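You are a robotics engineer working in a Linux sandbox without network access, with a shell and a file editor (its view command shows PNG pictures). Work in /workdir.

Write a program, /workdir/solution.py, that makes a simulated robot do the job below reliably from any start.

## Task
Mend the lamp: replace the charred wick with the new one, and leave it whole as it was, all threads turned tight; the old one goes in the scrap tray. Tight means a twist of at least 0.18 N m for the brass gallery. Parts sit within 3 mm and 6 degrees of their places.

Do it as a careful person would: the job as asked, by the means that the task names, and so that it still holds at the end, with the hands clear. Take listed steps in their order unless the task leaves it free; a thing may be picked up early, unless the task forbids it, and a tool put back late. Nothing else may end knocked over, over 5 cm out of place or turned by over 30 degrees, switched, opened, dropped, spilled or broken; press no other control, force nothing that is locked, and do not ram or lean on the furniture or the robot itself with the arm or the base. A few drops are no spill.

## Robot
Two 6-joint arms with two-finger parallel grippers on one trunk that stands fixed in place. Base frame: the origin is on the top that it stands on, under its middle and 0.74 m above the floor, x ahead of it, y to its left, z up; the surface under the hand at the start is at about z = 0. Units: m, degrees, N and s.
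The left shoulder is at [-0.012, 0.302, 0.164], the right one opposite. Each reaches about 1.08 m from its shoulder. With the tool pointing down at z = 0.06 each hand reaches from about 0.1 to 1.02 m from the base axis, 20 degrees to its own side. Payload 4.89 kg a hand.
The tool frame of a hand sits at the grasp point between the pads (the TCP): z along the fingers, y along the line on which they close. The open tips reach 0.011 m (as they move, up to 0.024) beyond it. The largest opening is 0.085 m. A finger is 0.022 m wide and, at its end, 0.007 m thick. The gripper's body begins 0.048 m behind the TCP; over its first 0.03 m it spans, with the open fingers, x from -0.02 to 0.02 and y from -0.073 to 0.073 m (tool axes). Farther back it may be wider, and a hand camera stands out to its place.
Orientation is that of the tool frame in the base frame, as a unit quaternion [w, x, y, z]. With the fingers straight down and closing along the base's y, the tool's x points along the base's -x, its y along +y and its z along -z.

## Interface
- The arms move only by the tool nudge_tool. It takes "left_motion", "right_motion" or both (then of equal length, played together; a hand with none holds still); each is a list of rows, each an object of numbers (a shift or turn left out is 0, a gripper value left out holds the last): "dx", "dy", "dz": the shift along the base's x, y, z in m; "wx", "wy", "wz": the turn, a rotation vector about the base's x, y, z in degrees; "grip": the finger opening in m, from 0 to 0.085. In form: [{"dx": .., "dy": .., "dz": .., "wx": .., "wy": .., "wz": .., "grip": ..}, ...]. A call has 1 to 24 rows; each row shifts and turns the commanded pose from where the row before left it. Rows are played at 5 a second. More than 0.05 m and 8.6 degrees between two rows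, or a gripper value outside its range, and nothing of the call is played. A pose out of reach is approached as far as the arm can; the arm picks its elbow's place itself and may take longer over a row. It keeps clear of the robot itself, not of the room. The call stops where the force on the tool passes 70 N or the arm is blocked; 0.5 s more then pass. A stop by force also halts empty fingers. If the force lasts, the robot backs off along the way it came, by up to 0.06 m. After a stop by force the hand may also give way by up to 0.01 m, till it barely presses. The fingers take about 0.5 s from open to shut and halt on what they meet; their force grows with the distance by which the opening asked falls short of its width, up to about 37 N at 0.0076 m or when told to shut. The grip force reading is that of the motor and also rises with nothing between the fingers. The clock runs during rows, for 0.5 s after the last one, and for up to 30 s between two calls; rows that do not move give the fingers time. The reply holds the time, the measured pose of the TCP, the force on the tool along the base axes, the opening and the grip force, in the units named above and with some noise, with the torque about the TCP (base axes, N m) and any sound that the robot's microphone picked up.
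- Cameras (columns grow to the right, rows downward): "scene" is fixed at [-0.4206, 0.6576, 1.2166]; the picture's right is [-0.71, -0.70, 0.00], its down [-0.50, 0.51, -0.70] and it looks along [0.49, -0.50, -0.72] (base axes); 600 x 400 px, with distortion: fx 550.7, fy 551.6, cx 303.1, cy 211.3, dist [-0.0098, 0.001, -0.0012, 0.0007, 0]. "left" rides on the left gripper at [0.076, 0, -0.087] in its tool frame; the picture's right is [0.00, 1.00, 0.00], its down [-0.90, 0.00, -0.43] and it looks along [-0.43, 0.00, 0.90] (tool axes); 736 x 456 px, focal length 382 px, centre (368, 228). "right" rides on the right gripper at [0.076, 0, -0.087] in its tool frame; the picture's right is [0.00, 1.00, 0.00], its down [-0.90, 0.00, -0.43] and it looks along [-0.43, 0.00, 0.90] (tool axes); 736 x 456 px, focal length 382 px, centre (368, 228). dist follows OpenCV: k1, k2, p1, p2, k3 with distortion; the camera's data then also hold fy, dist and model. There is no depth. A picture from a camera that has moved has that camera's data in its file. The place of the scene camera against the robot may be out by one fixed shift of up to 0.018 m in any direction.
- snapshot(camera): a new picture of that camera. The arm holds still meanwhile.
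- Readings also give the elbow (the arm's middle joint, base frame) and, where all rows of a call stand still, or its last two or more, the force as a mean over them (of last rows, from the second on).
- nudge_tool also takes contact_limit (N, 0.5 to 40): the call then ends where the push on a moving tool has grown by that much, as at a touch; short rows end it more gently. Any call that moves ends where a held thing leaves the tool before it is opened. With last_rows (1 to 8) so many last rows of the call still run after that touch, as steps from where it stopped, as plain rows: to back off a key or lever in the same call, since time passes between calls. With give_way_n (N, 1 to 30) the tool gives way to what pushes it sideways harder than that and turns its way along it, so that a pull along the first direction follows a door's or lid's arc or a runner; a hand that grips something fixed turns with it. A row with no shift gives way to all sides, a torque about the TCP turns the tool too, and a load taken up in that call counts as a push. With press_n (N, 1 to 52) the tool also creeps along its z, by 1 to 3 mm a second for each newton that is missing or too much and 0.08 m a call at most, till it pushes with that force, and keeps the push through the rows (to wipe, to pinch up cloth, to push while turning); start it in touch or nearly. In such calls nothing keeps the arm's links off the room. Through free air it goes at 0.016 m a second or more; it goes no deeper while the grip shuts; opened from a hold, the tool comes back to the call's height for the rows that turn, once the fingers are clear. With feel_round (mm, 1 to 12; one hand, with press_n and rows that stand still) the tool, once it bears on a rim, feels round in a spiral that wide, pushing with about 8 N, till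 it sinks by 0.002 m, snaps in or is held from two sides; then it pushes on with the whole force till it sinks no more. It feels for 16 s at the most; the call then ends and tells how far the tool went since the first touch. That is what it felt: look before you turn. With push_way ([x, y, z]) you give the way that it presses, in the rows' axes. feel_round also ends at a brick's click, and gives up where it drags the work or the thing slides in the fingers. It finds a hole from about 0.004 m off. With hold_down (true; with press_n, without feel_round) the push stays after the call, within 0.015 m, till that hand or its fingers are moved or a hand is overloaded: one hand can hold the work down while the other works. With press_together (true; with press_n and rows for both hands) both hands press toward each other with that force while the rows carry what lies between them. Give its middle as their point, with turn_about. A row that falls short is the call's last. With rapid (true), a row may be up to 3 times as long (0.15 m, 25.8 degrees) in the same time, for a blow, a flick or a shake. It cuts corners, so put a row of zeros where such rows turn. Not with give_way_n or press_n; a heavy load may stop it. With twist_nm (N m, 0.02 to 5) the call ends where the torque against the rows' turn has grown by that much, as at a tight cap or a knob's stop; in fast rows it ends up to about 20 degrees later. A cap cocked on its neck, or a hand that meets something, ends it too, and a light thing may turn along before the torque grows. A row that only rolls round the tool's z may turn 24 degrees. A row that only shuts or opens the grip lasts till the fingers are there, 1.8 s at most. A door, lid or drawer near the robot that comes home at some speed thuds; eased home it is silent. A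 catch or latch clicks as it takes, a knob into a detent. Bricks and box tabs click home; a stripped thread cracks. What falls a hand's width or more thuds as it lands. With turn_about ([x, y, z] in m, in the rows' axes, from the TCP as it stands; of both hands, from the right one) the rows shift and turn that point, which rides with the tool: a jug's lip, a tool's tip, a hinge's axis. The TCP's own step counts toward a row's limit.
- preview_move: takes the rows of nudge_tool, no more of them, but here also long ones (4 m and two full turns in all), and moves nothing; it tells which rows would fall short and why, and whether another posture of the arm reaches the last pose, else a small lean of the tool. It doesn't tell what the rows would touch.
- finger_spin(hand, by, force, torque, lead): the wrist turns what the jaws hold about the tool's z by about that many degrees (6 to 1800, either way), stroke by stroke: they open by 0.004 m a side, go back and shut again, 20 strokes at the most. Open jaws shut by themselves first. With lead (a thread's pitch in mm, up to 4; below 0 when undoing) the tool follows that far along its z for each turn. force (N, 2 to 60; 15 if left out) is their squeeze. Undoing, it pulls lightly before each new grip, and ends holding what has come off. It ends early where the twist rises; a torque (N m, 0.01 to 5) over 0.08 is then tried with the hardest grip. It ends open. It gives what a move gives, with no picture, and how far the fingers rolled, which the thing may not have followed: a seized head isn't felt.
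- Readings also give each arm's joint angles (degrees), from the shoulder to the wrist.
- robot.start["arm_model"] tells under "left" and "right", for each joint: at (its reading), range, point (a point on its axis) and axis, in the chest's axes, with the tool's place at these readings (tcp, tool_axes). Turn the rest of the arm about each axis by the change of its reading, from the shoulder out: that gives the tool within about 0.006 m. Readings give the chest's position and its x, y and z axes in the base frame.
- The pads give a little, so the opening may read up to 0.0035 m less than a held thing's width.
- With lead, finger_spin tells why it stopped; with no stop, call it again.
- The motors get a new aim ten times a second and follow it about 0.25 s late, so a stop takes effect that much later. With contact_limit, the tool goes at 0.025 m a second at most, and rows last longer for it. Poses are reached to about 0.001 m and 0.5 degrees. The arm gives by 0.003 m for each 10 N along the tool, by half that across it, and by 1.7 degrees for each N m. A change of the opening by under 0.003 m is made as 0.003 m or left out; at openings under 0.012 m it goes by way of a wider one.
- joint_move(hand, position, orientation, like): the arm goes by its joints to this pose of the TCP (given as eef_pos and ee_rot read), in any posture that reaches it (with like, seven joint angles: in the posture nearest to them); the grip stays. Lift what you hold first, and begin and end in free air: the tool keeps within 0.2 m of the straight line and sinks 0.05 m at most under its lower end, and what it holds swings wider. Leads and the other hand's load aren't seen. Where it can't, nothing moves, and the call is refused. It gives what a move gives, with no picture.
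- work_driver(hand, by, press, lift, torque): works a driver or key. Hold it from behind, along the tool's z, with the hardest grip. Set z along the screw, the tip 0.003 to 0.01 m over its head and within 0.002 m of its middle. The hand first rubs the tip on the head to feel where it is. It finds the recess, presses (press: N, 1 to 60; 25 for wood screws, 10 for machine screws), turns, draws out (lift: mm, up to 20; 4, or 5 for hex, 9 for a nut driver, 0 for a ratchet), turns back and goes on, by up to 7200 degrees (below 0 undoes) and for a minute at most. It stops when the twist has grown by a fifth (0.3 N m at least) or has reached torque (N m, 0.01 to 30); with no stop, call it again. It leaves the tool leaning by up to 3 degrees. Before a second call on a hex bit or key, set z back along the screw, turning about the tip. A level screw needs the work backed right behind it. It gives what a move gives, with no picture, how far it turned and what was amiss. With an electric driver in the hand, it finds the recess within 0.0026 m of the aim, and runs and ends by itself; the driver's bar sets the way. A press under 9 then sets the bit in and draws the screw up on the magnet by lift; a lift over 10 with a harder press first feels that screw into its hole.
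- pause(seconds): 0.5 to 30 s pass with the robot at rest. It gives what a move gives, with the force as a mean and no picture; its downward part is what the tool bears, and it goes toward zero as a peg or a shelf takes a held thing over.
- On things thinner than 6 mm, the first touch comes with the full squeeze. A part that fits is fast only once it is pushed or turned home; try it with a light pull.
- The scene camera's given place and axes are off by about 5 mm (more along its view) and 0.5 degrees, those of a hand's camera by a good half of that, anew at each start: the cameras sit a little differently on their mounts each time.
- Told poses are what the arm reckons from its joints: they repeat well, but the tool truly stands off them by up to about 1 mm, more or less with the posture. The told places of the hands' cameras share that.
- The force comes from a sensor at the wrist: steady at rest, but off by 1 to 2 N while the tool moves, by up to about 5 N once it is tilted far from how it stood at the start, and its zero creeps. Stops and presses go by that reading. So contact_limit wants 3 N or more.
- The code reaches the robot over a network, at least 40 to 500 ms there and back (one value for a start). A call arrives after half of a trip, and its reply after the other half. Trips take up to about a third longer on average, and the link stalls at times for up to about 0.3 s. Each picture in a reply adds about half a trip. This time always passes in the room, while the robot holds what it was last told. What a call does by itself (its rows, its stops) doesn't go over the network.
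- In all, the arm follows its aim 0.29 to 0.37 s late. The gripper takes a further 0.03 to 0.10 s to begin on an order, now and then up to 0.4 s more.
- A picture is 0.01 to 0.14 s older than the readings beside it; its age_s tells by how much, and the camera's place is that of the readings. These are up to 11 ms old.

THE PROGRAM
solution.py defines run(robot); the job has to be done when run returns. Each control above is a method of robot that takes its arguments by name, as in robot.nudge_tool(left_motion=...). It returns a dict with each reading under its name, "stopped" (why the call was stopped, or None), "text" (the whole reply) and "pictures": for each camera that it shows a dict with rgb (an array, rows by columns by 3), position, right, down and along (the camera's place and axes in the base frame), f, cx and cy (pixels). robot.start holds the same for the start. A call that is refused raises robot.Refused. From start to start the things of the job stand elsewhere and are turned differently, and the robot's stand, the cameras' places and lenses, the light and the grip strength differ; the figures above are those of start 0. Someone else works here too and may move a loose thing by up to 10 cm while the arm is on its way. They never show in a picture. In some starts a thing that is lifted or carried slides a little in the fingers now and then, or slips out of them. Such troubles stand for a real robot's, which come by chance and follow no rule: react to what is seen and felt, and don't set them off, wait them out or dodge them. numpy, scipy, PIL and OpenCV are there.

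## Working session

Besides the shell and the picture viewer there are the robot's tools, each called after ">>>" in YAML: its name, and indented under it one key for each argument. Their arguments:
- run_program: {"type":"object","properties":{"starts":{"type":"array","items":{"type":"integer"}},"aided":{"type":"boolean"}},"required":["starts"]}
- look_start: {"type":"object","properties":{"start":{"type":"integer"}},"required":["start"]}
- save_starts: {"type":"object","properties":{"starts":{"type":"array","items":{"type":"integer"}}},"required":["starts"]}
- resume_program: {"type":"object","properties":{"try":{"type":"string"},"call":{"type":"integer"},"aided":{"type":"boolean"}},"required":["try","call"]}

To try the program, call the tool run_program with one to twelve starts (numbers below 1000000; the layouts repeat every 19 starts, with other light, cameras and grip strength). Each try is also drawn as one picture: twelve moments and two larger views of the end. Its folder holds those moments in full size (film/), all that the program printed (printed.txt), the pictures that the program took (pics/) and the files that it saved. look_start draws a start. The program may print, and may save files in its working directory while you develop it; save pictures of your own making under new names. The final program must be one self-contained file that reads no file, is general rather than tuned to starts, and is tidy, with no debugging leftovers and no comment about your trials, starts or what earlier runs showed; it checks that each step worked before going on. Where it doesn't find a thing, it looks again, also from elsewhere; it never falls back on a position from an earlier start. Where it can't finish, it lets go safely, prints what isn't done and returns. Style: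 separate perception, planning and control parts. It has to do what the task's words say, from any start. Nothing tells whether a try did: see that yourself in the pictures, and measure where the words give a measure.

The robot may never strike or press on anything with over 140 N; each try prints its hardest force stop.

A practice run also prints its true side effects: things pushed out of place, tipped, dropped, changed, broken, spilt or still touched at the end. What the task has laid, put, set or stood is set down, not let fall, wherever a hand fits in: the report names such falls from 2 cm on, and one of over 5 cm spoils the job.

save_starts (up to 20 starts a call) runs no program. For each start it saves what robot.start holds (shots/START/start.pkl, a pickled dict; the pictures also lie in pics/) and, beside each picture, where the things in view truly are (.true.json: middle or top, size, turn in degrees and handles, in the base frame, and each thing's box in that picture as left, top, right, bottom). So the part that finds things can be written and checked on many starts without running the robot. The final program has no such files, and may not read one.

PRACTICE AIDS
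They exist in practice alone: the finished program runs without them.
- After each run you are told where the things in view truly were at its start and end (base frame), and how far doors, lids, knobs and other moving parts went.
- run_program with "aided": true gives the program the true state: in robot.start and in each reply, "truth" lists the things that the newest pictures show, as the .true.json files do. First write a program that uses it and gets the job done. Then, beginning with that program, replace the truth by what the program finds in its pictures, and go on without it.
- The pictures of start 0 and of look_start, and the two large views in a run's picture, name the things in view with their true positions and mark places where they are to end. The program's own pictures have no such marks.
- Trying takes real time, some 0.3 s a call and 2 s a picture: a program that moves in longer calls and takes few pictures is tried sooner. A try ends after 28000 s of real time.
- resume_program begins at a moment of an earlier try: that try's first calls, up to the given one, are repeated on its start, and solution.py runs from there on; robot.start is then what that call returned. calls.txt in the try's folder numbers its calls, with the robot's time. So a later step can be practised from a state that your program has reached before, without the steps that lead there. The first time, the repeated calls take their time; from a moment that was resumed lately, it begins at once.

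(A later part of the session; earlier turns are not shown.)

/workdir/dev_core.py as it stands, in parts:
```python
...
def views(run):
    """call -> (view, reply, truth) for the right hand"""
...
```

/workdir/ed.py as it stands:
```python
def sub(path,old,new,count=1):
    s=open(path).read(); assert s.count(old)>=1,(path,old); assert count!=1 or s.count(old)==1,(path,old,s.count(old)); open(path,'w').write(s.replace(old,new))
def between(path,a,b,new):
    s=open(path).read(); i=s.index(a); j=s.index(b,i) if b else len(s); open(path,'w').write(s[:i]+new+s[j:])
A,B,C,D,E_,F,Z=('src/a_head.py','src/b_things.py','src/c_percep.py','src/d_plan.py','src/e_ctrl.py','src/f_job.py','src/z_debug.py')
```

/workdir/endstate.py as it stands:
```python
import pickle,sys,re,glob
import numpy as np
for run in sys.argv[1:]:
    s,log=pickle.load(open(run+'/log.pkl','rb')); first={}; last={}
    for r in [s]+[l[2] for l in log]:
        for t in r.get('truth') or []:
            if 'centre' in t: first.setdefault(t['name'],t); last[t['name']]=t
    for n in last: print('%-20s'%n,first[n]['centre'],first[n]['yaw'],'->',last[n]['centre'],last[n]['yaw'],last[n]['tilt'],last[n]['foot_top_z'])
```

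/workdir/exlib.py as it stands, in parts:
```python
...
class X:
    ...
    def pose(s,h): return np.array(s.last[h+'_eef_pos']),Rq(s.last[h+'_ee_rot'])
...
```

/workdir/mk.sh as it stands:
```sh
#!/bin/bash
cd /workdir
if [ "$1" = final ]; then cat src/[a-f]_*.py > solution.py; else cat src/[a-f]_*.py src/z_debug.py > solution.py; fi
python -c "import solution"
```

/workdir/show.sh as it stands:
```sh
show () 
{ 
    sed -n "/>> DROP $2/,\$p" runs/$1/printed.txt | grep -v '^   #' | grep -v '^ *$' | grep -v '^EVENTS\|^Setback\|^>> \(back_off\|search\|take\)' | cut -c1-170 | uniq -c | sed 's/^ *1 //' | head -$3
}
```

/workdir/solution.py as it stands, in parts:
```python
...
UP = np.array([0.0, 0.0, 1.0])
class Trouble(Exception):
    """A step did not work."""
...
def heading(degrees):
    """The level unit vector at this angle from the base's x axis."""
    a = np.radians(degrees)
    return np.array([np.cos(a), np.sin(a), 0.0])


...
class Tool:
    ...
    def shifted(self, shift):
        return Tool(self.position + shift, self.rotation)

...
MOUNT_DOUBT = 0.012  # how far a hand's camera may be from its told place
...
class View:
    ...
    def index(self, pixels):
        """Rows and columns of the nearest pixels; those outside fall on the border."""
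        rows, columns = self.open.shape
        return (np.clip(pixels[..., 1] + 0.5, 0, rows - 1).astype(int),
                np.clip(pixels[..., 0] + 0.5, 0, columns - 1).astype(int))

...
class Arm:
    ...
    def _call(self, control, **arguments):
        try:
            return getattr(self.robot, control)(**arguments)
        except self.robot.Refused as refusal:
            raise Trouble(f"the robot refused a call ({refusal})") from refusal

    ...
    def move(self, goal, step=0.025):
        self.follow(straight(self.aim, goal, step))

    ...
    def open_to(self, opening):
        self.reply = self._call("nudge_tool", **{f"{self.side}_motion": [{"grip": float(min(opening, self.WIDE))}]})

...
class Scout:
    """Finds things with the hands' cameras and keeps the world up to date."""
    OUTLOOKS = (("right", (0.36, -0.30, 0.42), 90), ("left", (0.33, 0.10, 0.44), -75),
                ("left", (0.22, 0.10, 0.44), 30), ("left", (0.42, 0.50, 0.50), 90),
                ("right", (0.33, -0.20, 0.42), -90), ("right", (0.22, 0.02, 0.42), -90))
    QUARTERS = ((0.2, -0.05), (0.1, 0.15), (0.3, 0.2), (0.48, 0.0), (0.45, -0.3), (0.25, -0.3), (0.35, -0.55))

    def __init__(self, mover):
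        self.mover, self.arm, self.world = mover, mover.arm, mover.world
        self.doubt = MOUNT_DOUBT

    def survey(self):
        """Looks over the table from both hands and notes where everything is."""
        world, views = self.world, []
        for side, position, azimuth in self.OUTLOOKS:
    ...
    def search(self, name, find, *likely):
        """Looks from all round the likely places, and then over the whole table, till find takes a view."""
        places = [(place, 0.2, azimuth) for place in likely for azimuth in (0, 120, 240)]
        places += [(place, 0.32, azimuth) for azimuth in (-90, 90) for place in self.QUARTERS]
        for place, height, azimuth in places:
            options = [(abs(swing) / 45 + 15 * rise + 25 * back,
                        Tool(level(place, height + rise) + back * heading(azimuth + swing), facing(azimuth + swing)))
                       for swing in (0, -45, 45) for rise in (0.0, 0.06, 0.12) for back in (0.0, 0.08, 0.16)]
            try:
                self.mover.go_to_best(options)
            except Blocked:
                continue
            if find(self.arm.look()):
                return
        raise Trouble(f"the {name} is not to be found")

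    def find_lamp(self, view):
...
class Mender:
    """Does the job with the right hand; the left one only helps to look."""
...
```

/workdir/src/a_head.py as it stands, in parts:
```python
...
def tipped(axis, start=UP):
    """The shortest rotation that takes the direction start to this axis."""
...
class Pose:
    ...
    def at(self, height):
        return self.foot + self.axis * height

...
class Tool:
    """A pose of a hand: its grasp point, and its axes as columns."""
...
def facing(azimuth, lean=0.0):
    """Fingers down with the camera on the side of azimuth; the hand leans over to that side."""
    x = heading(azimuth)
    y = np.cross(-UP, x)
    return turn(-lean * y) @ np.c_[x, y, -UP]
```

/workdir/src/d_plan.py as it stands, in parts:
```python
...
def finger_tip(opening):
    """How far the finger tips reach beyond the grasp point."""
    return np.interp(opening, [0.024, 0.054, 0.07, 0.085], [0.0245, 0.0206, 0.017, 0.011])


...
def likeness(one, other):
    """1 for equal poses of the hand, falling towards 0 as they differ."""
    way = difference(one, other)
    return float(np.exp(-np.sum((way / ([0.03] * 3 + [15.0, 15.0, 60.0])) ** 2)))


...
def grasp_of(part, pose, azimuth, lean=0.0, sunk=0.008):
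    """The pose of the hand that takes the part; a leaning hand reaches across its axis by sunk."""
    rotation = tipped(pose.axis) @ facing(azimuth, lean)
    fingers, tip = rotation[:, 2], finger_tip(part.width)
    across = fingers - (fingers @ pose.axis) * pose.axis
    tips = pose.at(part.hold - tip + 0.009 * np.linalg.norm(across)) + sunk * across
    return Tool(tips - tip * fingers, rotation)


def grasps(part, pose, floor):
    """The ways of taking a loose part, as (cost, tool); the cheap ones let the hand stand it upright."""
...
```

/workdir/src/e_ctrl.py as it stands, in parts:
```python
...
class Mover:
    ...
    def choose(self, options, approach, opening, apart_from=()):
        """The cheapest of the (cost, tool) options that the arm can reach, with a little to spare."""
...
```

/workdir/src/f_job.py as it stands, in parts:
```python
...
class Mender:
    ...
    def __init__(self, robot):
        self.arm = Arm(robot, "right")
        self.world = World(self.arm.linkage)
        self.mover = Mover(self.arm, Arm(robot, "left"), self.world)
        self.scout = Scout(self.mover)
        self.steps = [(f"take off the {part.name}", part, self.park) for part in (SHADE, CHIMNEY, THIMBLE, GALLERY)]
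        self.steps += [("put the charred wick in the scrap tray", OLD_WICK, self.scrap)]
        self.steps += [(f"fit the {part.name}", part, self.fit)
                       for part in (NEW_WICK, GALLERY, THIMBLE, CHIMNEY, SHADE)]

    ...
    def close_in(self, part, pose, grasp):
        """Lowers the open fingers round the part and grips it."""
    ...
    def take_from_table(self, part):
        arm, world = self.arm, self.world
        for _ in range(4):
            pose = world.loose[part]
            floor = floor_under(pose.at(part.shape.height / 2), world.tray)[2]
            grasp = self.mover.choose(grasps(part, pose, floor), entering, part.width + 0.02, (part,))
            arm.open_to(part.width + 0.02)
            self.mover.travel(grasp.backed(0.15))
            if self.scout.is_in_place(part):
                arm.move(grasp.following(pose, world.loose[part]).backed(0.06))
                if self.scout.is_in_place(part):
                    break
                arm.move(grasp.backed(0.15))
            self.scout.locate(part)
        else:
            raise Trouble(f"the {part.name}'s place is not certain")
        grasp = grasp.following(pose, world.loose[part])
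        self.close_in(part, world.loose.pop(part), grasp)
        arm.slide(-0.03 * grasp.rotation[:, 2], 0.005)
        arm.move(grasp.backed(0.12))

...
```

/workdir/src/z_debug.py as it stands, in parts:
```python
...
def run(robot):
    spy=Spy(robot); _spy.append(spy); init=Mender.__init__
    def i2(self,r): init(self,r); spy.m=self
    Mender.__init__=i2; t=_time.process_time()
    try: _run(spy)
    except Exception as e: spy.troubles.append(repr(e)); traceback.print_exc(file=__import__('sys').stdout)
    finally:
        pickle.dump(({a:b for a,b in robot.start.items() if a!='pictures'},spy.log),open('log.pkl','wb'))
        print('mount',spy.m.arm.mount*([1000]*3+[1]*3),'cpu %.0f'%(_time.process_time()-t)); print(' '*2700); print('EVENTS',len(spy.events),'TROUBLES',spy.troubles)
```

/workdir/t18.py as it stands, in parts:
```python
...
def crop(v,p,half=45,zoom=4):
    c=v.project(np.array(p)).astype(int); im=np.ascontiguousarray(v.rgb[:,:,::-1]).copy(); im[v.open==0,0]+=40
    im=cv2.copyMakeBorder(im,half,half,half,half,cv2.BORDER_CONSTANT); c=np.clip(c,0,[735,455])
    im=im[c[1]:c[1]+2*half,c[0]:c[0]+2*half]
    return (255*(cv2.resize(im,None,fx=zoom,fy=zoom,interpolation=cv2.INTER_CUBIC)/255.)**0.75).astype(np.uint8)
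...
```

```bash
cd /workdir; source show.sh; show 034_start219 thimble 60; show 034_start219 gallery 12;  grep '^EVENT ' runs/034_start219/printed.txt | cut -c1-200; cat t16.py; cat t18.py | head -40
```

```text
>> DROP thimble at [303.01  -8.59 206.62]
TROUBLE DROPPED thimble
>> locate thimble
  top thimble None
  found thimble False False
  chose [173.2   1.7 200. ] roll 123 lean 0
  top thimble None
  found thimble True (array([255.02, -17.63,  15.85]), array([-0.94,  0.2 , -0.26]))
  chose [241.05 -14.6   29.42] roll 128 lean 20
  inplace thimble False [255.02 -17.63  15.85] [-0.94  0.2  -0.26] [0.5, 0.19, 0.17]
>> locate thimble
  found thimble False False
  chose [291.  -25.5 200. ] roll 137 lean 0
  found thimble False False
  chose [291.  -25.5 200. ] roll -103 lean 0
  found thimble True (array([255.07, -17.48,  15.84]), array([-0.94,  0.21, -0.26]))
  chose [241.14 -14.44  29.44] roll 128 lean 20
  inplace thimble True [253.85 -17.95  15.59] [-0.94  0.21 -0.26] [0.56, 0.25, 0.2]
  inplace thimble True [253.53 -17.83  15.91] [-0.94  0.2  -0.27] [0.6, 0.23, 0.22]
TROUBLE the fingers did not shut on the thimble
>> locate thimble
  found thimble False False
  chose [259.9 -19.4 200. ] roll 134 lean 0
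  found thimble True (array([255.36, -17.67,  16.4 ]), array([-0.95,  0.2 , -0.25]))
  chose [241.44 -14.68  30.03] roll 129 lean 20
  inplace thimble True [255.41 -17.71  16.27] [-0.95  0.21 -0.25] [0.56, 0.29, 0.22]
  inplace thimble True [255.55 -17.75  16.29] [-0.95  0.21 -0.24] [0.63, 0.29, 0.18]
TROUBLE the fingers did not shut on the thimble
>> locate thimble
  found thimble True (array([254.31, -15.48,  16.19]), array([-0.95,  0.15, -0.27]))
  chose [240.05 -13.29  29.62] roll 131 lean 20
  inplace thimble True [253.98 -15.58  16.39] [-0.95  0.15 -0.27] [0.59, 0.21, 0.21]
  inplace thimble True [254.28 -15.55  16.49] [-0.95  0.16 -0.28] [0.59, 0.2, 0.18]
TROUBLE the fingers did not shut on the thimble
>> locate thimble
  found thimble False False
  chose [259.6 -16.6 200. ] roll 134 lean 0
  found thimble True (array([254.94, -18.61,  16.46]), array([-0.93,  0.26, -0.26]))
  chose [241.19 -14.75  30.05] roll 125 lean 20
  inplace thimble True [254.59 -19.11  16.76] [-0.93  0.26 -0.25] [0.48, 0.12]
  inplace thimble True [254.32 -18.36  16.82] [-0.93  0.25 -0.26] [0.52, 0.26, 0.15]
TROUBLE the fingers did not shut on the thimble
>> locate thimble
  found thimble True (array([253.13, -18.46,  16.06]), array([-0.94,  0.2 , -0.27]))
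  chose [238.99 -15.41  29.44] roll 128 lean 19
  inplace thimble False [253.13 -18.46  16.06] [-0.94  0.2  -0.27] [0.5, 0.22, 0.13]
>> locate thimble
  found thimble False False
  chose [287.4 -25.9 200. ] roll 137 lean 0
  found thimble True (array([254.84, -19.61,  16.42]), array([-0.93,  0.27, -0.25]))
  chose [241.16 -15.68  30.05] roll 125 lean 20
  inplace thimble False [254.84 -19.61  16.42] [-0.93  0.27 -0.25] [0.59, 0.2, 0.12]
>> locate thimble
  found thimble True (array([226.23, -11.95,   3.49]), array([ 0.74, -0.33,  0.59]))
  chose [254.21 -24.65  34.39] roll 124 lean 29
  inplace thimble False [226.23 -11.95   3.49] [ 0.74 -0.33  0.59] [0.44, 0.21]
>> locate thimble
  found thimble True (array([252.45, -18.5 ,  16.32]), array([-0.94,  0.2 , -0.26]))
  chose [238.44 -15.48  29.86] roll 128 lean 20
  inplace thimble False [252.45 -18.5   16.32] [-0.94  0.2  -0.26] [0.52, 0.21, 0.19]
>> DROP gallery at [284.3  -81.03 202.32]
TROUBLE DROPPED gallery
EVENT #128 t=244 MOVE brass gallery [0.226, 0.08, 0.027] -> [0.107, 0.083, 0.027] tilt 90 yaw 179.0->179.0 tcp [ 0.35 -0.15  0.2 ]
>> locate gallery
EVENT #129 t=245 MOVE brass gallery [0.107, 0.083, 0.027] -> [0.018, 0.085, 0.027] tilt 90 yaw 179.0->-1.0 tcp [ 0.35 -0.15  0.2 ]
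  found gallery False False
  chose [ 346.2 -151.5  200. ] roll 112 lean 0
  found gallery False False
  chose [ 346.2 -151.5  200. ] roll -83 lean 0
  found gallery False False
  chose [ 346.2 -151.5  200. ] roll 37 lean 0
  found gallery False False
EVENT #127 t=243 MOVE brass gallery [0.149, -0.001, 0.17] -> [0.226, 0.08, 0.027] tilt 90 yaw 27.0->179.0 tcp [ 0.35 -0.15  0.2 ]
EVENT #128 t=244 MOVE brass gallery [0.226, 0.08, 0.027] -> [0.107, 0.083, 0.027] tilt 90 yaw 179.0->179.0 tcp [ 0.35 -0.15  0.2 ]
EVENT #129 t=245 MOVE brass gallery [0.107, 0.083, 0.027] -> [0.018, 0.085, 0.027] tilt 90 yaw 179.0->-1.0 tcp [ 0.35 -0.15  0.2 ]
EVENT #160 t=285 MOVE brass gallery [0.018, 0.085, 0.027] -> [-0.063, 0.087, 0.027] tilt 90 yaw -1.0->179.0 tcp [ 0.2  -0.05  0.32]
EVENT #456 t=623 MOVE charred wick [0.149, -0.001, 0.168] -> [0.263, -0.185, 0.022] tilt 0 yaw -90.0->-126.0 tcp [ 0.26 -0.17  0.27]
EVENT #498 t=682 MOVE new wick [0.333, 0.124, 0.048] -> [0.332, 0.124, 0.018] tilt 0 yaw 115.0->118.0 tcp [0.33 0.12 0.16]
EVENT #546 t=746 SLIDE brass gallery [-5.27 -0.81 15.1 ] -> [-5.26  0.21 14.64] tilt 0 at [ 0.41 -0.46  0.18]
EVENT #637 t=898 MOVE perforated thimble [0.46, -0.076, 0.135] -> [0.241, -0.013, 0.012] tilt 106 yaw -180.0->58.0 tcp [0.17 0.   0.21]
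from dev_core import *
def trayof(run):
    l=[l for l in open(run+'/printed.txt') if l.startswith('  tray True')][0]; n=nums(l); return Rectangle(level(n[:3]),n[3],TRAY_SIZE)
def show(tag,v,part,tray,near,usenear=True):
    sh=part.shape; t=time.process_time(); F=[(q,round(tilt_of(p.axis)),round(1000*np.linalg.norm((p.at(sh.height/2)-near)[:2]))) for q,p in loose_fits(v,part,near if usenear else None,tray)]
    F.sort(key=lambda f:-f[0])
    print(tag,'eye %.2f'%np.linalg.norm(v.eye-near),'t %.1f'%(time.process_time()-t),' | '.join('%.2f t%d d%d'%f for f in F[:5]),flush=True)
def sees(v,p): return v.open[v.index(v.project(np.array(p)))]
if __name__=='__main__':
  mode=sys.argv[1]
  if mode=='at':
    run='runs/'+sys.argv[2]; part=PARTS[sys.argv[3]]; p=nums(sys.argv[4]); lo,hi=map(int,sys.argv[5:7]); V=views(run)
    for k in sorted(V):
        if lo<=k<=hi:
            v=V[k][0]()
            if sees(v,p): show('%s %s %d'%(run[-3:],part.name[-7:],k),v,part,trayof(run),p)
  if mode=='ly':
    for run,name,calls,foot,axis in pickle.load(open('viz/lying.pkl','rb')):
        V=views(run); part=TN[name]; pose=Pose(foot,axis)
        for k in calls: show('%s %s t%d %d'%(run[-3:],name[-7:],tilt_of(unit(axis)),k),V[k][0](),part,trayof(run),pose.at(part.shape.height/2))
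  if mode=='st':
    for run in sys.argv[3:]:
        V=views(run); L=open(run+'/printed.txt').read().split('\n'); tray=trayof(run); last=0
        for l in L:
            m=re.match(r'   #(\d+)',l)
            if m: last=int(m.group(1))
            if l.startswith('  inplace') and 'True' in l:
                part=[p for n,p in PARTS.items() if n in l][0]
                if not re.search(sys.argv[2],part.name): continue
                k=min(x for x in V if x>last); near=nums(l)[:3]/1000
                show('%s %s %d'%(run[-3:],part.name[-7:],k),V[k][0](),part,tray,near)
from dev_core import *
def crop(v,p,half=45,zoom=4):
    c=v.project(np.array(p)).astype(int); im=np.ascontiguousarray(v.rgb[:,:,::-1]).copy(); im[v.open==0,0]+=40
    im=cv2.copyMakeBorder(im,half,half,half,half,cv2.BORDER_CONSTANT); c=np.clip(c,0,[735,455])
    im=im[c[1]:c[1]+2*half,c[0]:c[0]+2*half]
    return (255*(cv2.resize(im,None,fx=zoom,fy=zoom,interpolation=cv2.INTER_CUBIC)/255.)**0.75).astype(np.uint8)
if __name__=='__main__':
    V=views('runs/031_start216'); ims=[crop(V[k][0](),[.44,-.39,.021],60,3) for k in (193,208,213,219)]
    V=views('runs/031_start219'); ims+=[crop(V[k][0](),[.246,-.193,.016],60,3) for k in [k for k in sorted(V) if k>107][:8]]
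    cv2.imwrite('viz/a.png',np.vstack([np.hstack(ims[i:i+4]) for i in (0,4,8)]))
```

```bash
cd /workdir; sed -n '/>> DROP thimble/,$p' runs/034_start219/printed.txt | grep -B7 'TROUBLE the fingers did not' | grep -v "^TROUBLE\|^--" | cut -c1-200 | head -24; cat dev_core.py
```

```text
  inplace thimble True [253.85 -17.95  15.59] [-0.94  0.21 -0.26] [0.56, 0.25, 0.2]
   #667 t=940 n=5 d=[-31.6    6.1  -84.6   -0.06] -> [259.7 -19.5  85.5] F [-0.5, -1.7, 0.1] Tz -0.1 op 0.0379 0.0  
  inplace thimble True [253.53 -17.83  15.91] [-0.94  0.2  -0.27] [0.6, 0.23, 0.22]
   #669 t=941 n=1 d=[0 0 0 0] 0.038-> [259.7 -19.5  85.5] F [-0.5, -2.0, 0.1] Tz -0.12 op 0.0379 0.2  
   #670 t=942 n=2 d=[-0.3   0.2   0.1   0.18] -> [259.7 -19.5  85.5] F [-0.8, -1.7, -0.2] Tz -0.1 op 0.0379 0.1  
   #671 t=945 n=12 d=[-20.2   4.4 -56.1   0. ] {'contact_limit': 5.0}-> [239.8 -14.2  29.3] F [-0.8, -2.1, 0.2] Tz -0.13 op 0.0379 0.1  
   #672 t=946 n=1 d=[0 0 0 0] 0.0-> [239.9 -14.3  29.5] F [-0.9, -1.8, 0.5] Tz -0.09 op 0.0257 38.2  
  inplace thimble True [255.41 -17.71  16.27] [-0.95  0.21 -0.25] [0.56, 0.29, 0.22]
   #686 t=964 n=5 d=[-30.5    6.5  -84.5   -0.23] -> [262.  -19.3  86.4] F [-0.7, -2.0, 0.3] Tz -0.1 op 0.0379 0.1  
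  inplace thimble True [255.55 -17.75  16.29] [-0.95  0.21 -0.24] [0.63, 0.29, 0.18]
   #688 t=965 n=1 d=[0 0 0 0] 0.038-> [262.1 -19.3  86.6] F [-0.5, -2.2, 0.3] Tz -0.11 op 0.0379 0.1  
   #689 t=966 n=2 d=[ 0.1   0.   -0.1   0.12] -> [261.9 -19.3  85.5] F [-0.6, -1.9, 0.0] Tz -0.11 op 0.0379 0.1  
   #690 t=970 n=12 d=[-20.3   4.4 -56.2   0. ] {'contact_limit': 5.0}-> [242.  -15.3  29.9] F [-1.3, -2.2, 0.3] Tz -0.12 op 0.0379 0.1  
   #691 t=971 n=1 d=[0 0 0 0] 0.0-> [242.  -15.3  29.8] F [-1.2, -2.0, 0.0] Tz -0.11 op 0.0257 37.8  
  inplace thimble True [253.98 -15.58  16.39] [-0.95  0.15 -0.27] [0.59, 0.21, 0.21]
   #701 t=985 n=5 d=[-30.2    4.5  -84.7   -0.08] -> [259.2 -15.9  86.6] F [-0.9, -2.2, 0.8] Tz -0.11 op 0.0379 0.1  
  inplace thimble True [254.28 -15.55  16.49] [-0.95  0.16 -0.28] [0.59, 0.2, 0.18]
   #703 t=986 n=1 d=[0 0 0 0] 0.038-> [259.3 -16.   86.6] F [-0.9, -2.0, 0.6] Tz -0.1 op 0.0379 0.1  
   #704 t=987 n=2 d=[ 0.3  -0.2  -0.1  -0.54] -> [259.3 -16.   86.6] F [-1.1, -1.8, 0.3] Tz -0.1 op 0.0379 0.1  
   #705 t=990 n=12 d=[-19.7   3.2 -56.4   0. ] {'contact_limit': 5.0}-> [239.6 -13.1  29.8] F [-1.0, -1.3, 0.4] Tz -0.05 op 0.0379 0.0  
   #706 t=991 n=1 d=[0 0 0 0] 0.0-> [239.5 -13.   29.8] F [-1.1, -1.4, 0.6] Tz -0.06 op 0.0257 38.1  
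  inplace thimble True [254.59 -19.11  16.76] [-0.93  0.26 -0.25] [0.48, 0.12]
   #720 t=1010 n=5 d=[-30.2    7.9  -84.2    0.06] -> [260.7 -20.9  86.9] F [-0.9, -2.0, 0.2] Tz -0.1 op 0.0379 0.2  
  inplace thimble True [254.32 -18.36  16.82] [-0.93  0.25 -0.26] [0.52, 0.26, 0.15]
import sys,glob,time,os
from devlib import *
exec(''.join(open(f).read() for f in sorted(glob.glob('/workdir/src/[a-d]_*.py'))))
np.set_printoptions(suppress=True,precision=2,linewidth=200)
PARTS={'shade':SHADE,'chimney':CHIMNEY,'thimble':THIMBLE,'gallery':GALLERY,'charred wick':OLD_WICK,'new wick':NEW_WICK}
def rtool(r,s='right'):
    q=r[s+'_ee_rot']; return Tool(np.array(r[s+'_eef_pos']),Rotation.from_quat(list(q[1:])+[q[0]]).as_matrix())
def dtool(d,s='right'): return rtool(d['read'],s)
def mkview(path,s='right',mount=np.zeros(6),tc=None):
    p,d=load(path); return View(p,mount,tc).behind(finger_screens(dtool(d,s),d['read'][s+'_opening'])),d
def tr(d,name):
    t=[t for t in d['truth'] if t['name']==name and 'centre' in t]
    return np.array([t[0]['centre'][0],t[0]['centre'][1],t[0]['foot_top_z'][0]]) if t else None
def shots(run):
    """call number -> (side, picture, reply)"""
    start,log=pickle.load(open(run+'/log.pkl','rb'))[:2]
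    files=[f for f in sorted(glob.glob(run+'/pics/*.png'),key=lambda f:int(os.path.basename(f).split('_')[0])) if '/000_' not in f]
    snaps=[]; last=start
    for i,(n,kw,r) in enumerate(log):
        if 'right_eef_pos' in r: last=r
        if n=='snapshot': snaps.append((i+1,kw,{**last,**r}))
    out={}
    for f,(i,kw,r) in zip(files[-len(snaps):],snaps):
        s=kw['camera']; p=dict(r['pictures'][s]); p['rgb']=cv2.imread(f)[:,:,::-1].copy(); out[i]=(s,p,r)
    return out
def draw(view,shape,pose,zoom=4,pad=12,box=None):
    pts,n=view.outline(shape,pose,2.0)
    px=view.project(pose.foot+pts@tipped(pose.axis).T)
    im=np.ascontiguousarray(view.rgb[:,:,::-1]).copy(); im[view.open==0,0]+=40
    im=cv2.resize(im,None,fx=zoom,fy=zoom,interpolation=cv2.INTER_CUBIC)
    im=(255*(im/255.)**0.75).astype(np.uint8)
    for q in (px+0.5)*zoom-0.5: cv2.circle(im,(int(round(q[0])),int(round(q[1]))),1,(0,0,255),-1)
    lo=np.maximum(((px.min(0)-pad)*zoom).astype(int),0); hi=((px.max(0)+pad)*zoom).astype(int)
    if box: lo,hi=np.array(box[:2])*zoom,np.array(box[2:])*zoom
    return im[lo[1]:hi[1],lo[0]:hi[0]]
import re
def nums(s): return np.array([float(x) for x in re.findall(r'-?\d+\.?\d*',s)])
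def mount_of(run): return nums([l for l in open(run+'/printed.txt') if l.startswith('mount')][0])[:6]/([1000]*3+[1]*3)
TN={'new wick':NEW_WICK,'charred wick':OLD_WICK,'brass gallery':GALLERY,'perforated thimble':THIMBLE,'glass chimney':CHIMNEY,'green shade':SHADE}
def views(run):
    """call -> (view, reply, truth) for the right hand"""
    S=shots(run); m=mount_of(run); tc=None; out={}
    for k in sorted(S):
        s,p,r=S[k]
        if s!='right': continue
        if tc is None: tc=View(p).table_colour
        out[k]=((lambda p=p,r=r,tc=tc:View(p,m,tc).behind(finger_screens(rtool(r),r['right_opening']))),r,{t['name']:t for t in (r.get('truth') or []) if 'centre' in t})
    return out
```

```bash
cd /workdir; python endstate.py runs/034_start213 | grep gall; grep -n 'DROP' runs/034_start213/printed.txt | head -2;  cat > t22.py <<'EOF'
from t18 import *
V=views('runs/034_start213'); ks=[k for k in sorted(V) if k>129][:4]; print(ks)
ims=[crop(V[k][0](),[.189,-.117,.112],110,2) for k in ks]
cv2.imwrite('viz/a.png',np.hstack(ims))
EOF
python t22.py
```

```text
brass gallery        [0.15, -0.1, 0.107] -90.0 -> [0.189, -0.117, 0.112] 67.0 90 [0.073, 0.15]
142:>> DROP gallery at [150.39 -99.66 202.87]
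143:TROUBLE DROPPED gallery
[132, 136, 141, 145]
```

View /workdir/viz/a.png

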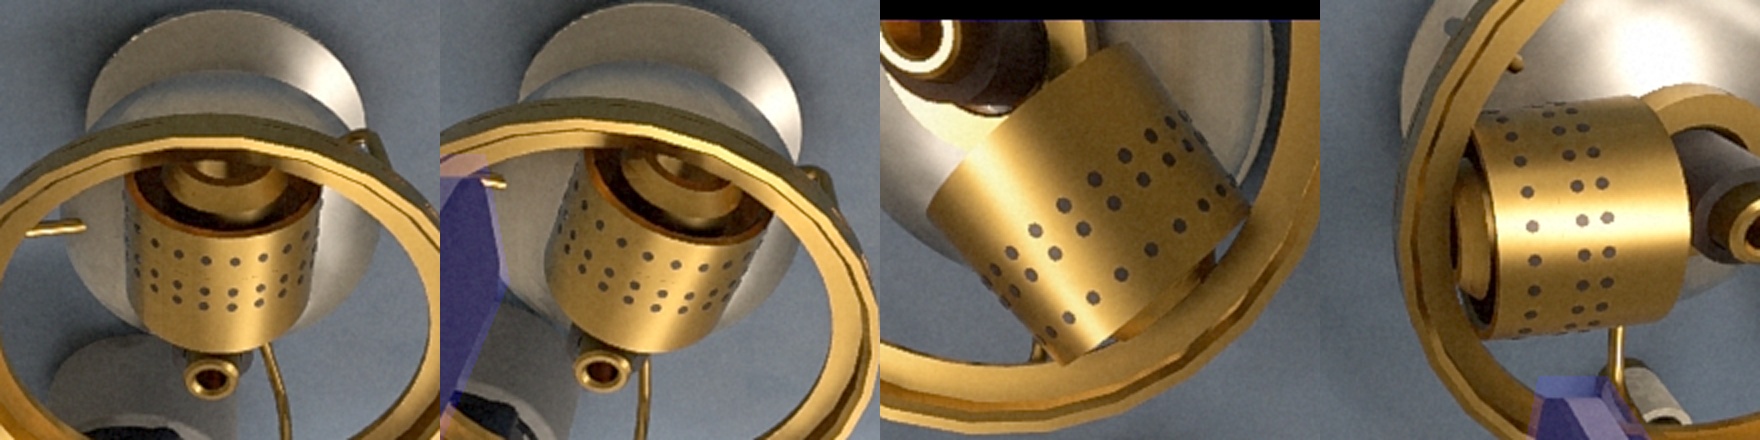

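```bash
cd /workdir; for r in 019_start62 019_start69 031_start216 031_start218 031_start219 032_start210 021_start73; do echo == $r; grep -B3 -A0 "^TROUBLE.*slipped" runs/$r/printed.txt | cut -c1-200; done; grep -h "SLIDE" runs/0[12]*/printed.txt | grep -v EVENTS | cut -c1-150 | head -40
```

```text
== 019_start62
   #314 t=696 n=20 d=[  0.     0.     0.   299.73] {'press_n': 5.0}-> [148.4  -1.8 128.4] F [-0.4, -0.1, 5.2] Tz -0.02 op 0.0536 27.4  
EVENT #315 t=699 SLIDE brass gallery [ 0.38  0.49 15.4 ] -> [-0.64  0.28 57.3 ] tilt 0 at [ 0.15 -0.    0.17]
   #315 t=699 n=9 d=[ 0.   0.  43.1  0. ] {'contact_limit': 4.6}-> [148.2  -1.5 170.3] F [0.7, 0.7, -0.5] Tz 0.02 op 0.0441 0.1 stopped in row 9 (right hand): the held thing left the tool; the command
TROUBLE the gallery slipped out of the fingers
== 019_start69
   #337 t=643 n=20 d=[  0.     0.     0.   300.01] {'press_n': 5.0}-> [149.2  -2.2 127. ] F [-1.7, 0.1, 4.8] Tz -0.04 op 0.0536 30.3  
EVENT #338 t=645 SLIDE brass gallery [-0.06 -0.21 14.  ] -> [-0.81 -0.48 53.8 ] tilt 0 at [ 0.15 -0.    0.17]
   #338 t=645 n=9 d=[ 0.  0. 43.  0.] {'contact_limit': 4.6}-> [149.1  -2.2 166.8] F [-1.1, 0.2, -0.5] Tz -0.02 op 0.0439 0.0 stopped in row 9 (right hand): the held thing left the tool; the commanded
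TROUBLE the gallery slipped out of the fingers
== 031_start216
   #199 t=421 n=1 d=[0 0 0 0] 0.044-> [ 461.1 -299.9   36.5] F [-0.8, 0.2, 1.3] Tz 0.01 op 0.0536 22.2  
   #200 t=424 n=7 d=[ 0.  0. 30.  0.] -> [ 460.7 -299.9   65.8] F [-0.1, 0.0, -0.9] Tz -0.01 op 0.0536 21.9  
   #201 t=426 n=5 d=[ 0.    0.   90.   -0.02] -> [ 460.9 -300.2  156.7] F [0.1, 0.5, 0.5] Tz -0.01 op 0.0439 0.0 stopped in row 5 (right hand): the held thing left the tool; the commanded pose is now 
TROUBLE the gallery slipped out of the fingers
== 031_start218
   #386 t=651 n=13 d=[  0.    0.  -60.1   0. ] {'contact_limit': 5.0}-> [ 370.7 -120.1   92.7] F [0.1, -0.1, 0.9] Tz 0.01 op 0.0762 0.1  
   #387 t=652 n=1 d=[0 0 0 0] 0.046-> [ 370.7 -120.1   92.9] F [-0.8, -0.3, 2.7] Tz -0.08 op 0.0559 25.8  
   #388 t=654 n=7 d=[ 0.  0. 30.  0.] -> [ 370.3 -120.1  118. ] F [-0.2, 0.0, 0.8] Tz 0.0 op 0.0462 0.2 stopped in row 7 (right hand): the held thing left the tool; the commanded pose is now the 
TROUBLE the shade slipped out of the fingers
== 031_start219
  chose [459.82 -75.11  41.7 ] roll 4 lean 0
   #88 preview every row is in reach
   #89 t=160 n=19 d=[310.   -74.8  -49.7  -89.73] -> [460.  -74.5 207.2] F [-0.2, -0.3, 0.0] Tz 0.01 op 0.0 28.6 stopped in row 15 (right hand): the held thing left the tool; the commanded pose is now
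TROUBLE the thimble slipped out of the fingers
--
   #103 t=176 n=1 d=[0 0 0 0] 0.0-> [368.4 -77.2  49.8] F [-0.1, 0.9, 1.4] Tz -0.03 op 0.0077 37.6  
   #104 t=178 n=6 d=[-8.9 -5.1 28.2  0. ] -> [359.7 -82.7  77. ] F [-0.2, 0.9, 0.2] Tz -0.04 op 0.0077 37.8  
   #105 t=179 n=5 d=[-26.7  -15.4   84.6    0.02] -> [332.5 -97.5 161.7] F [0.0, 0.5, 0.0] Tz -0.04 op 0.0 29.2 stopped in row 5 (right hand): the held thing left the tool; the commanded pose is now t
TROUBLE the thimble slipped out of the fingers
== 032_start210
  held [-0.26 -0.35 37.46] [0.01 0.04] q 0.89
EVENT #131 t=286 SLIDE brass gallery [ 0.08  0.4  15.1 ] -> [19.17 -0.23 39.47] tilt 0 at [ 0.35 -0.57  0.06]
   #131 t=286 n=5 d=[ -0.4    0.8  -79.2   -0.05] -> [ 355.  -569.6   60.3] F [0.2, 0.1, 3.4] Tz -0.01 op 0.0437 0.1 stopped in row 5 (right hand): the held thing left the tool; the commanded pose is 
TROUBLE the gallery slipped out of the fingers
== 021_start73
EVENT #296 t=528 SLIDE perforated thimble [-1.07 -0.84 26.9 ] -> [-0.71 -0.61 26.65] tilt 5 at [ 0.15 -0.    0.18]
EVENT #301 t=534 SLIDE perforated thimble [-0.71 -0.61 26.65] -> [-0.36 -0.95 26.61] tilt 0 at [ 0.15 -0.    0.18]
EVENT #128 t=253 SLIDE brass gallery [-0.82 -0.78 15.2 ] -> [-0.06  0.93 16.8 ] tilt 0 at [ 0.38 -0.36  0.16]
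EVENT #194 t=404 SLIDE brass gallery [-0.42 -0.23 16.  ] -> [-0.07 -0.23 18.9 ] tilt 0 at [ 0.15 -0.    0.13]
EVENT #315 t=699 SLIDE brass gallery [ 0.38  0.49 15.4 ] -> [-0.64  0.28 57.3 ] tilt 0 at [ 0.15 -0.    0.17]
EVENT #195 t=412 SLIDE brass gallery [ 1.09 -0.3  14.6 ] -> [ 0.47  0.13 16.5 ] tilt 1 at [0.15 0.1  0.19]
EVENT #117 t=248 SLIDE brass gallery [ 0.05  1.16 12.  ] -> [ 0.69 -0.81 12.7 ] tilt 0 at [ 0.49 -0.04  0.15]
EVENT #41 t=84 SLIDE green shade [-1.18  0.25 49.1 ] -> [-1.13  0.16 54.7 ] tilt 0 at [ 0.15 -0.    0.36]
EVENT #127 t=250 SLIDE brass gallery [-0.1  -0.46 14.2 ] -> [-0.88  0.12 19.7 ] tilt 1 at [ 0.39 -0.28  0.19]
EVENT #338 t=645 SLIDE brass gallery [-0.06 -0.21 14.  ] -> [-0.81 -0.48 53.8 ] tilt 0 at [ 0.15 -0.    0.17]
EVENT #118 t=254 SLIDE brass gallery [ 0.31  0.06 15.6 ] -> [ 0.34 -0.14 18.6 ] tilt 0 at [ 0.43 -0.36  0.14]
EVENT #47 t=88 SLIDE green shade [-0.02  0.69 50.  ] -> [ 0.92  0.21 52.6 ] tilt 0 at [ 0.36 -0.07  0.11]
EVENT #185 t=375 SLIDE new wick [ 8.05 -0.41 24.94] -> [ 6.29  0.44 24.15] tilt 65 at [0.29 0.15 0.2 ]
EVENT #186 t=380 SLIDE new wick [ 6.29  0.44 24.15] -> [ 7.67 -0.2  23.71] tilt 0 at [0.33 0.11 0.14]
EVENT #63 t=136 SLIDE glass chimney [ 1.61  0.6  71.3 ] -> [-12.27   0.13  69.9 ] tilt 16 at [ 0.4  -0.12  0.21]
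EVENT #65 t=139 SLIDE glass chimney [-12.27   0.13  69.9 ] -> [-12.6   -0.09  69.9 ] tilt 0 at [ 0.4  -0.12  0.16]
EVENT #193 t=401 SLIDE brass gallery [ 1.35  0.29 15.4 ] -> [ 1.44  0.5  19.6 ] tilt 0 at [0.15 0.05 0.13]
EVENT #255 t=538 SLIDE brass gallery [-2.34  1.01 15.59] -> [-1.32  0.14 14.09] tilt 0 at [0.15 0.05 0.12]
EVENT #300 t=620 SLIDE glass chimney [ 2.31 -0.4  47.1 ] -> [ 1.51 -0.38 50.4 ] tilt 0 at [0.15 0.05 0.28]
EVENT #326 t=666 SLIDE green shade [ 1.38 -0.08 48.71] -> [ 1.69 -0.01 51.6 ] tilt 0 at [0.15 0.05 0.36]
EVENT #161 t=284 SLIDE charred wick [-0.38 -0.16 24.4 ] -> [-0.35 -0.5  23.93] tilt 12 at [ 0.26 -0.28  0.15]
EVENT #242 t=427 SLIDE brass gallery [-0.75 -0.01 13.  ] -> [-0.95  0.   11.  ] tilt 0 at [ 0.15 -0.1   0.12]
EVENT #49 t=94 SLIDE green shade [ 0.69  0.4  49.  ] -> [ 1.07 -0.06 55.7 ] tilt 0 at [ 0.43 -0.48  0.37]
EVENT #109 t=194 SLIDE brass gallery [-1.6  -1.09 14.2 ] -> [-3.1   0.34 14.79] tilt 0 at [0.15 0.   0.12]
EVENT #130 t=245 SLIDE brass gallery [-1.55 -0.14 15.1 ] -> [ 0.47 -0.73 15.8 ] tilt 0 at [0.23 0.16 0.14]
EVENT #157 t=288 SLIDE charred wick [ 1.04  0.69 24.3 ] -> [ 1.27 -1.19 23.5 ] tilt 0 at [ 0.27 -0.3   0.05]
EVENT #341 t=559 SLIDE green shade [ 0.72  0.68 48.9 ] -> [ 0.4  -0.35 51.7 ] tilt 0 at [ 0.2  -0.2   0.37]
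EVENT #371 t=570 SLIDE green shade [ 0.15 -0.13 48.9 ] -> [-0.2  -0.04 56.4 ] tilt 0 at [ 0.2  -0.1   0.37]
EVENT #159 t=334 SLIDE charred wick [-0.42  0.   24.  ] -> [-0.02  0.41 23.68] tilt 12 at [ 0.09 -0.22  0.15]
EVENT #163 t=270 SLIDE charred wick [-0.21  0.36 23.7 ] -> [ 0.29  0.7  23.67] tilt 12 at [ 0.08 -0.19  0.15]
EVENT #185 t=303 SLIDE new wick [-1.15  0.23 26.03] -> [-1.37  0.54 26.17] tilt 7 at [ 0.44 -0.09  0.21]
EVENT #186 t=308 SLIDE new wick [-1.37  0.54 26.17] -> [-1.57 -0.11 26.1 ] tilt 1 at [ 0.38 -0.55  0.21]
EVENT #49 t=99 SLIDE new wick [ 0.03 -0.3  23.9 ] -> [ 0.2  -0.21 24.07] tilt 46 at [ 0.36 -0.22  0.32]
EVENT #111 t=259 SLIDE glass chimney [-0.54  0.08 47.2 ] -> [-0.05 -0.29 47.06] tilt 26 at [0.19 0.23 0.21]
EVENT #135 t=312 SLIDE perforated thimble [ 0.04  0.53 26.1 ] -> [-0.03 -0.45 26.06] tilt 22 at [ 0.44 -0.47  0.21]
EVENT #138 t=316 SLIDE perforated thimble [-0.03 -0.45 26.06] -> [-0.33  0.43 26.72] tilt 16 at [ 0.44 -0.47  0.06]
EVENT #234 t=553 SLIDE charred wick [-0.01  0.32 24.  ] -> [-0.36 -0.11 24.35] tilt 12 at [ 0.09 -0.21  0.15]
EVENT #52 t=95 SLIDE new wick [-0.28 -0.56 23.7 ] -> [-0.77 -0.76 23.78] tilt 48 at [ 0.4  -0.06  0.32]
EVENT #114 t=250 SLIDE glass chimney [-0.04 -0.19 47.3 ] -> [-0.65  0.19 47.73] tilt 26 at [ 0.28 -0.12  0.29]
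EVENT #191 t=395 SLIDE perforated thimble [ 0.46 -0.35 26.6 ] -> [ 0.09 -0.29 26.97] tilt 22 at [0.36 0.05 0.14]
```

```bash
cd /workdir; cat > e2.py <<'EOF'
from ed import *
sub(D,'''    """The pose of the hand that takes the part; a leaning hand reaches across its axis by sunk."""
    rotation = tipped(pose.axis) @ facing(azimuth, lean)
    fingers, tip = rotation[:, 2], finger_tip(part.width)
    across = fingers - (fingers @ pose.axis) * pose.axis
    tips = pose.at(part.hold - tip + 0.009 * np.linalg.norm(across)) + sunk * across
    return Tool(tips - tip * fingers, rotation)
''','''    """The pose of the hand that takes the part.

    A leaning hand reaches across the part's axis by sunk, and no corner of its pads comes nearer to the foot.
    """
    rotation = tipped(pose.axis) @ facing(azimuth, lean)
    fingers, tip = rotation[:, 2], finger_tip(part.width)
    along = fingers @ pose.axis
    across = fingers - along * pose.axis
    tips = pose.at(part.hold - tip + 0.012 * np.linalg.norm(across) + 0.02 * max(along, 0.0)) + sunk * across
    return Tool(tips - tip * fingers, rotation)
''')
sub(F,'''            grasp = self.mover.choose(grasps(part, pose, floor), entering, part.width + 0.02, (part,))
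''','''            options = [(cost + 2 * sum(likeness(tool, other) for other in self.failed_grasps), tool)
                       for cost, tool in grasps(part, pose, floor)]
            grasp = self.mover.choose(options, entering, part.width + 0.02, (part,))
''')
sub(F,'''        self.close_in(part, world.loose.pop(part), grasp)
''','''        self.failed_grasps.append(grasp)
        self.close_in(part, world.loose.pop(part), grasp)
        self.failed_grasps.clear()
''')
sub(F,'''        self.steps = [(f"take off''','''        self.failed_grasps = []
        self.steps = [(f"take off''')
EOF
python e2.py; source show.sh; show 034_start211 "charred" 45; python endstate.py runs/034_start219 | grep gall;  sed -n '/>> DROP gallery/,$p' runs/034_start219/printed.txt | grep -n "found gallery True" | head -2
```

```text
>> DROP charred wick at [150.52  99.6  270.  ]
TROUBLE DROPPED charred wick
>> locate charred wick
  found charred wick True (array([321.38,   3.09,  11.87]), array([-0.52, -0.86, -0.01]))
TROUBLE the hand cannot get there
  chose [384.72  74.66 114.76] roll 1 lean 0
  inplace chimney True [384.69  74.4   -0.25] [0. 0. 1.] [0.64, 0.21, 0.18]
  inplace chimney True [384.66  74.37  -0.25] [0. 0. 1.] [0.73, 0.11]
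>> park chimney
  chose [400.03  75.03 115.24] roll 2 lean 0
  held [ -0.79   0.37 115.5 ] [ 0.34 -0.09] q 0.63
  inplace chimney True [400.09  74.16  -0.17] [0. 0. 1.] [0.74]
>> locate charred wick
  found charred wick False False
  chose [400.2  75.7 200. ] roll 137 lean 0
  found charred wick True (array([322.26,   2.37,  11.81]), array([-0.56, -0.83, -0.01]))
  chose [313.61 -10.51  30.2 ] roll 12 lean 24
  inplace charred wick True [321.55   2.38  11.93] [-0.55 -0.83 -0.01] [0.62, 0.39, 0.3]
  inplace charred wick True [321.41   2.44  11.87] [-0.55 -0.83 -0.01] [0.67, 0.58, 0.5]
TROUBLE the fingers met something beside the charred wick
>> locate charred wick
  found charred wick True (array([321.51,   2.2 ,  11.89]), array([-0.55, -0.83,  0.  ]))
  chose [313.1  -10.52  30.52] roll 12 lean 25
  inplace charred wick True [321.47   2.49  11.87] [-0.55 -0.84  0.  ] [0.57, 0.51, 0.31]
  inplace charred wick True [321.24   2.19  11.68] [-0.55 -0.84  0.01] [0.66, 0.52, 0.48]
TROUBLE the fingers met something beside the charred wick
>> locate charred wick
  found charred wick True (array([301.44, -27.71,  12.14]), array([ 0.55,  0.84, -0.01]))
  chose [319.41  -0.28  29.53] roll 13 lean 16
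  inplace charred wick True [303.34 -28.66  12.25] [ 0.54  0.84 -0.01] [0.54, 0.47, 0.44]
  inplace charred wick True [301.67 -27.81  12.32] [ 0.54  0.84 -0.02] [0.69, 0.58, 0.44]
>> scrap charred wick
  chose [ 280. -105.  270.] roll 60 lean 0
EVENT #246 t=419 SLIDE charred wick [ 9.1   0.98 20.8 ] -> [ 9.02 -0.24 20.51] tilt 106 at [ 0.28 -0.1   0.27]
  held [26.76 -0.1  25.7 ] [-55.4    0.13] q 0.65
  tray True Rectangle(middle=array([ 0.28, -0.1 ,  0.  ]), yaw=88, size=(0.13, 0.1))
  chose [ 294.43 -104.93   34.03] roll -29 lean 15
EVENT #250 t=426 SLIDE charred wick [ 9.02 -0.24 20.51] -> [ 9.85 -0.3  20.78] tilt 91 at [ 0.29 -0.1   0.13]
  held [26.44  0.07 26.34] [-55.27   0.15] q 0.78
  inplace charred wick True [ 262.26 -105.58   15.24] [ 1. -0. -0.] [0.76, 0.47, 0.34]
  chose [226.75 211.22  42.01] roll 147 lean 0
  inplace new wick True [224.66 214.22  -0.01] [0. 0. 1.] [0.91, 0.08]
  inplace new wick True [224.4  214.03  -0.11] [0. 0. 1.] [0.91, 0.38, 0.38]
EVENT #270 t=458 MOVE new wick [0.224, 0.214, 0.048] -> [0.223, 0.213, 0.018] tilt 0 yaw 58.0->57.0 tcp [0.22 0.21 0.16]
>> DROP new wick at [224.47 213.98  71.96]
brass gallery        [0.15, 0.0, 0.107] -90.0 -> [0.148, -0.001, 0.107] 119.0 0 [0.085, 0.128]
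388:  found gallery True (array([-62.33, 107.68,  26.77]), array([-0.04, -1.  , -0.01]))
```

```bash
cd /workdir; sed -n '/>> DROP gallery/,$p' runs/034_start219/printed.txt | grep -v "^   #.*preview" | head -330 | grep -v "^   #" | grep "chose\|True\|TROUBLE" | cut -c1-120 | awk 'NR<24 || NR>62' | head -50; grep -n "found gallery True" -B3 runs/034_start219/printed.txt | head -5 | cut -c1-150
```

```text
TROUBLE DROPPED gallery
  chose [ 346.2 -151.5  200. ] roll 112 lean 0
  chose [ 346.2 -151.5  200. ] roll -83 lean 0
  chose [ 346.2 -151.5  200. ] roll 37 lean 0
  chose [ 260. -175.  200.] roll 109 lean 0
  chose [ 260. -175.  200.] roll -86 lean 0
  chose [ 260. -175.  200.] roll 34 lean 0
  chose [200. -50. 320.] roll 41 lean 0
  chose [100. 150. 320.] roll 18 lean 0
  chose [300. 200. 320.] roll 33 lean 0
  chose [480.   0. 320.] roll 58 lean 0
  chose [ 450. -300.  320.] roll 92 lean 0
  chose [ 250. -300.  320.] roll 94 lean 0
  chose [ 350. -550.  320.] roll 139 lean 0
  chose [200. -50. 320.] roll -139 lean 0
  chose [100. 150. 320.] roll -117 lean 0
  chose [300. 200. 320.] roll -147 lean 0
  chose [480.   0. 320.] roll -122 lean 0
  chose [ 450. -300.  320.] roll -88 lean 0
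  chose [ 250. -300.  320.] roll -86 lean 0
  chose [ 350. -550.  320.] roll -41 lean 0
TROUBLE the gallery is not to be found
  chose [ 349.9 -549.9  200. ] roll -131 lean 0
  chose [ 350. -550.  320.] roll -41 lean 0
TROUBLE the gallery is not to be found
  chose [ 350.  -550.1  200. ] roll -131 lean 0
  chose [ 350.  -550.1  200. ] roll -11 lean 0
  chose [ 350.  -550.1  200. ] roll 109 lean 0
  chose [ 260. -175.  200.] roll 109 lean 0
  chose [ 260. -175.  200.] roll -86 lean 0
  chose [ 260. -175.  200.] roll 34 lean 0
  chose [200. -50. 320.] roll 41 lean 0
  chose [100. 150. 320.] roll 18 lean 0
  found gallery True (array([-62.33, 107.68,  26.77]), array([-0.04, -1.  , -0.01]))
  chose [-62.78  95.62  36.96] roll -1 lean 34
  inplace gallery True [-62.12 107.2   25.69] [-0.02 -1.    0.  ] [0.55, 0.29, 0.17]
  inplace gallery True [-62.45 107.82  25.35] [-0.02 -1.    0.02] [0.58, 0.37, 0.29]
  chose [ 406.5  -443.5    37.02] roll 53 lean 33
  inplace gallery True [ 413.36 -432.83   25.59] [-0.71 -0.71  0.01] [0.75, 0.24, 0.24]
  chose [149.84  -0.4  187.  ] roll 60 lean 0
  lamp True [149.03  -0.75   0.  ] [0.73, 0.22, 0.21]
  chose [ 260. -175.  270.] roll 60 lean 0
TROUBLE DROPPED charred wick
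  found charred wick True (array([ 262.87, -184.01,   -0.01]), array([0., 0., 1.]))
  chose [ 262.87 -184.01   41.99] roll -39 lean 0
  inplace charred wick True [ 264.12 -185.1    -0.05] [0. 0. 1.] [0.78, 0.11]
  inplace charred wick True [ 264.49 -185.14    0.06] [0. 0. 1.] [0.82, 0.17, 0.14]
  chose [ 260. -175.  270.] roll 60 lean 0
  tray True Rectangle(middle=array([ 0.26, -0.17,  0.  ]), yaw=76, size=(0.13, 0.1))
  chose [ 260.65 -174.77   43.83] roll -26 lean 0
523-  chose [100. 150. 320.] roll 18 lean 0
524-   #417 preview every row is in reach
525-   #418 t=563 n=11 d=[-99.9  199.9    0.     0.02] -> [ 99.3 149.8 320.1] F [-0.5, -0.7, 0.5] Tz 0.0 op 0.084 0.1  
526:  found gallery True (array([-62.33, 107.68,  26.77]), array([-0.04, -1.  , -0.01]))
```

```bash
cd /workdir; cat > e2.py <<'EOF'
from ed import *
sub(F,'''    QUARTERS = ((0.2, -0.05), (0.1, 0.15), (0.3, 0.2), (0.48, 0.0), (0.45, -0.3), (0.25, -0.3), (0.35, -0.55))
''','''    QUARTERS = ((0.2, -0.05), (0.1, 0.15), (0.3, 0.2), (0.48, 0.0), (0.45, -0.3), (0.25, -0.3), (0.35, -0.55),
                (0.12, -0.2), (0.02, 0.16), (0.2, 0.36))
''')
sub(F,'''        self.doubt = MOUNT_DOUBT
''','''        self.doubt = MOUNT_DOUBT
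        self.twist = 0  # after a search in vain, the next one looks from other sides
''')
sub(F,'''        places = [(place, 0.2, azimuth) for place in likely for azimuth in (0, 120, 240)]
        places += [(place, 0.32, azimuth) for azimuth in (-90, 90) for place in self.QUARTERS]
''','''        places = [(place, 0.2, self.twist + azimuth) for place in likely for azimuth in (0, 120, 240)]
        places += [(place, 0.32, self.twist + azimuth) for azimuth in (-90, 90) for place in self.QUARTERS]
''')
sub(F,'''                return
        raise Trouble(f"the {name} is not to be found")''','''                return
        self.twist += 70
        raise Trouble(f"the {name} is not to be found")''')
EOF
python e2.py; cat > overlamp.py <<'EOF'

_rng=np.random.default_rng()
def dropover(self,part):
    arm,world=self.arm,self.world
    off=_rng.uniform(0,0.05); up=_rng.uniform(0.0,0.03); az=_rng.uniform(0,360)
    arm.move(arm.aim.shifted(off*heading(az)+up*UP))
    arm.load=None; arm.open_to(arm.opening+0.006); arm._call('pause',seconds=2.0); r=arm._call('snapshot',camera='right')
    t=[t for t in r['truth'] if 'centre' in t and part.name.split()[-1] in t['name'] and ('wick' not in part.name or t['name']==part.name)]
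    c=t and np.array(t[0]['centre'])-world.lamp.foot
    _spy[-1].troubles.append('off %.0f up %.0f -> '%(off*1000,up*1000)+('r %.0f z %.0f tilt %d'%(1000*np.hypot(*c[:2]),1000*c[2],t[0]['tilt']) if t else 'unseen'))
    print('>> DROP',part.name,_spy[-1].troubles[-1])
Mender.dropover=dropover
Mender.screw_tight=lambda self:None
Mender.ATTEMPTS=3
_init=Mender.__init__
def init(self,r):
    _init(self,r); S=lambda p,f:(p.name,p,f)
    k=[s[1] for s in self.steps].index(PART)
    self.steps=self.steps[:k]+[S(PART,self.dropover),S(PART,self.fit)]*CYCLES
Mender.__init__=init
Mender.review=lambda self:None
EOF
./mk.sh; echo 'PART,CYCLES=THIMBLE,4' >> solution.py; cat overlamp.py >> solution.py; python -c "import solution"; sed -i "s/print(' '\*2700); //" src/z_debug.py; grep -n "2700" solution.py | cut -c1-50
```

```text
1750:        print('mount',spy.m.arm.mount*([1000]
```

```bash
cd /workdir; cp src_bak_033/z_debug.py src/z_debug.py; ./mk.sh; echo 'PART,CYCLES=THIMBLE,4' >> solution.py; cat overlamp.py >> solution.py; python -c "import solution"
```

```text
(no output)
```

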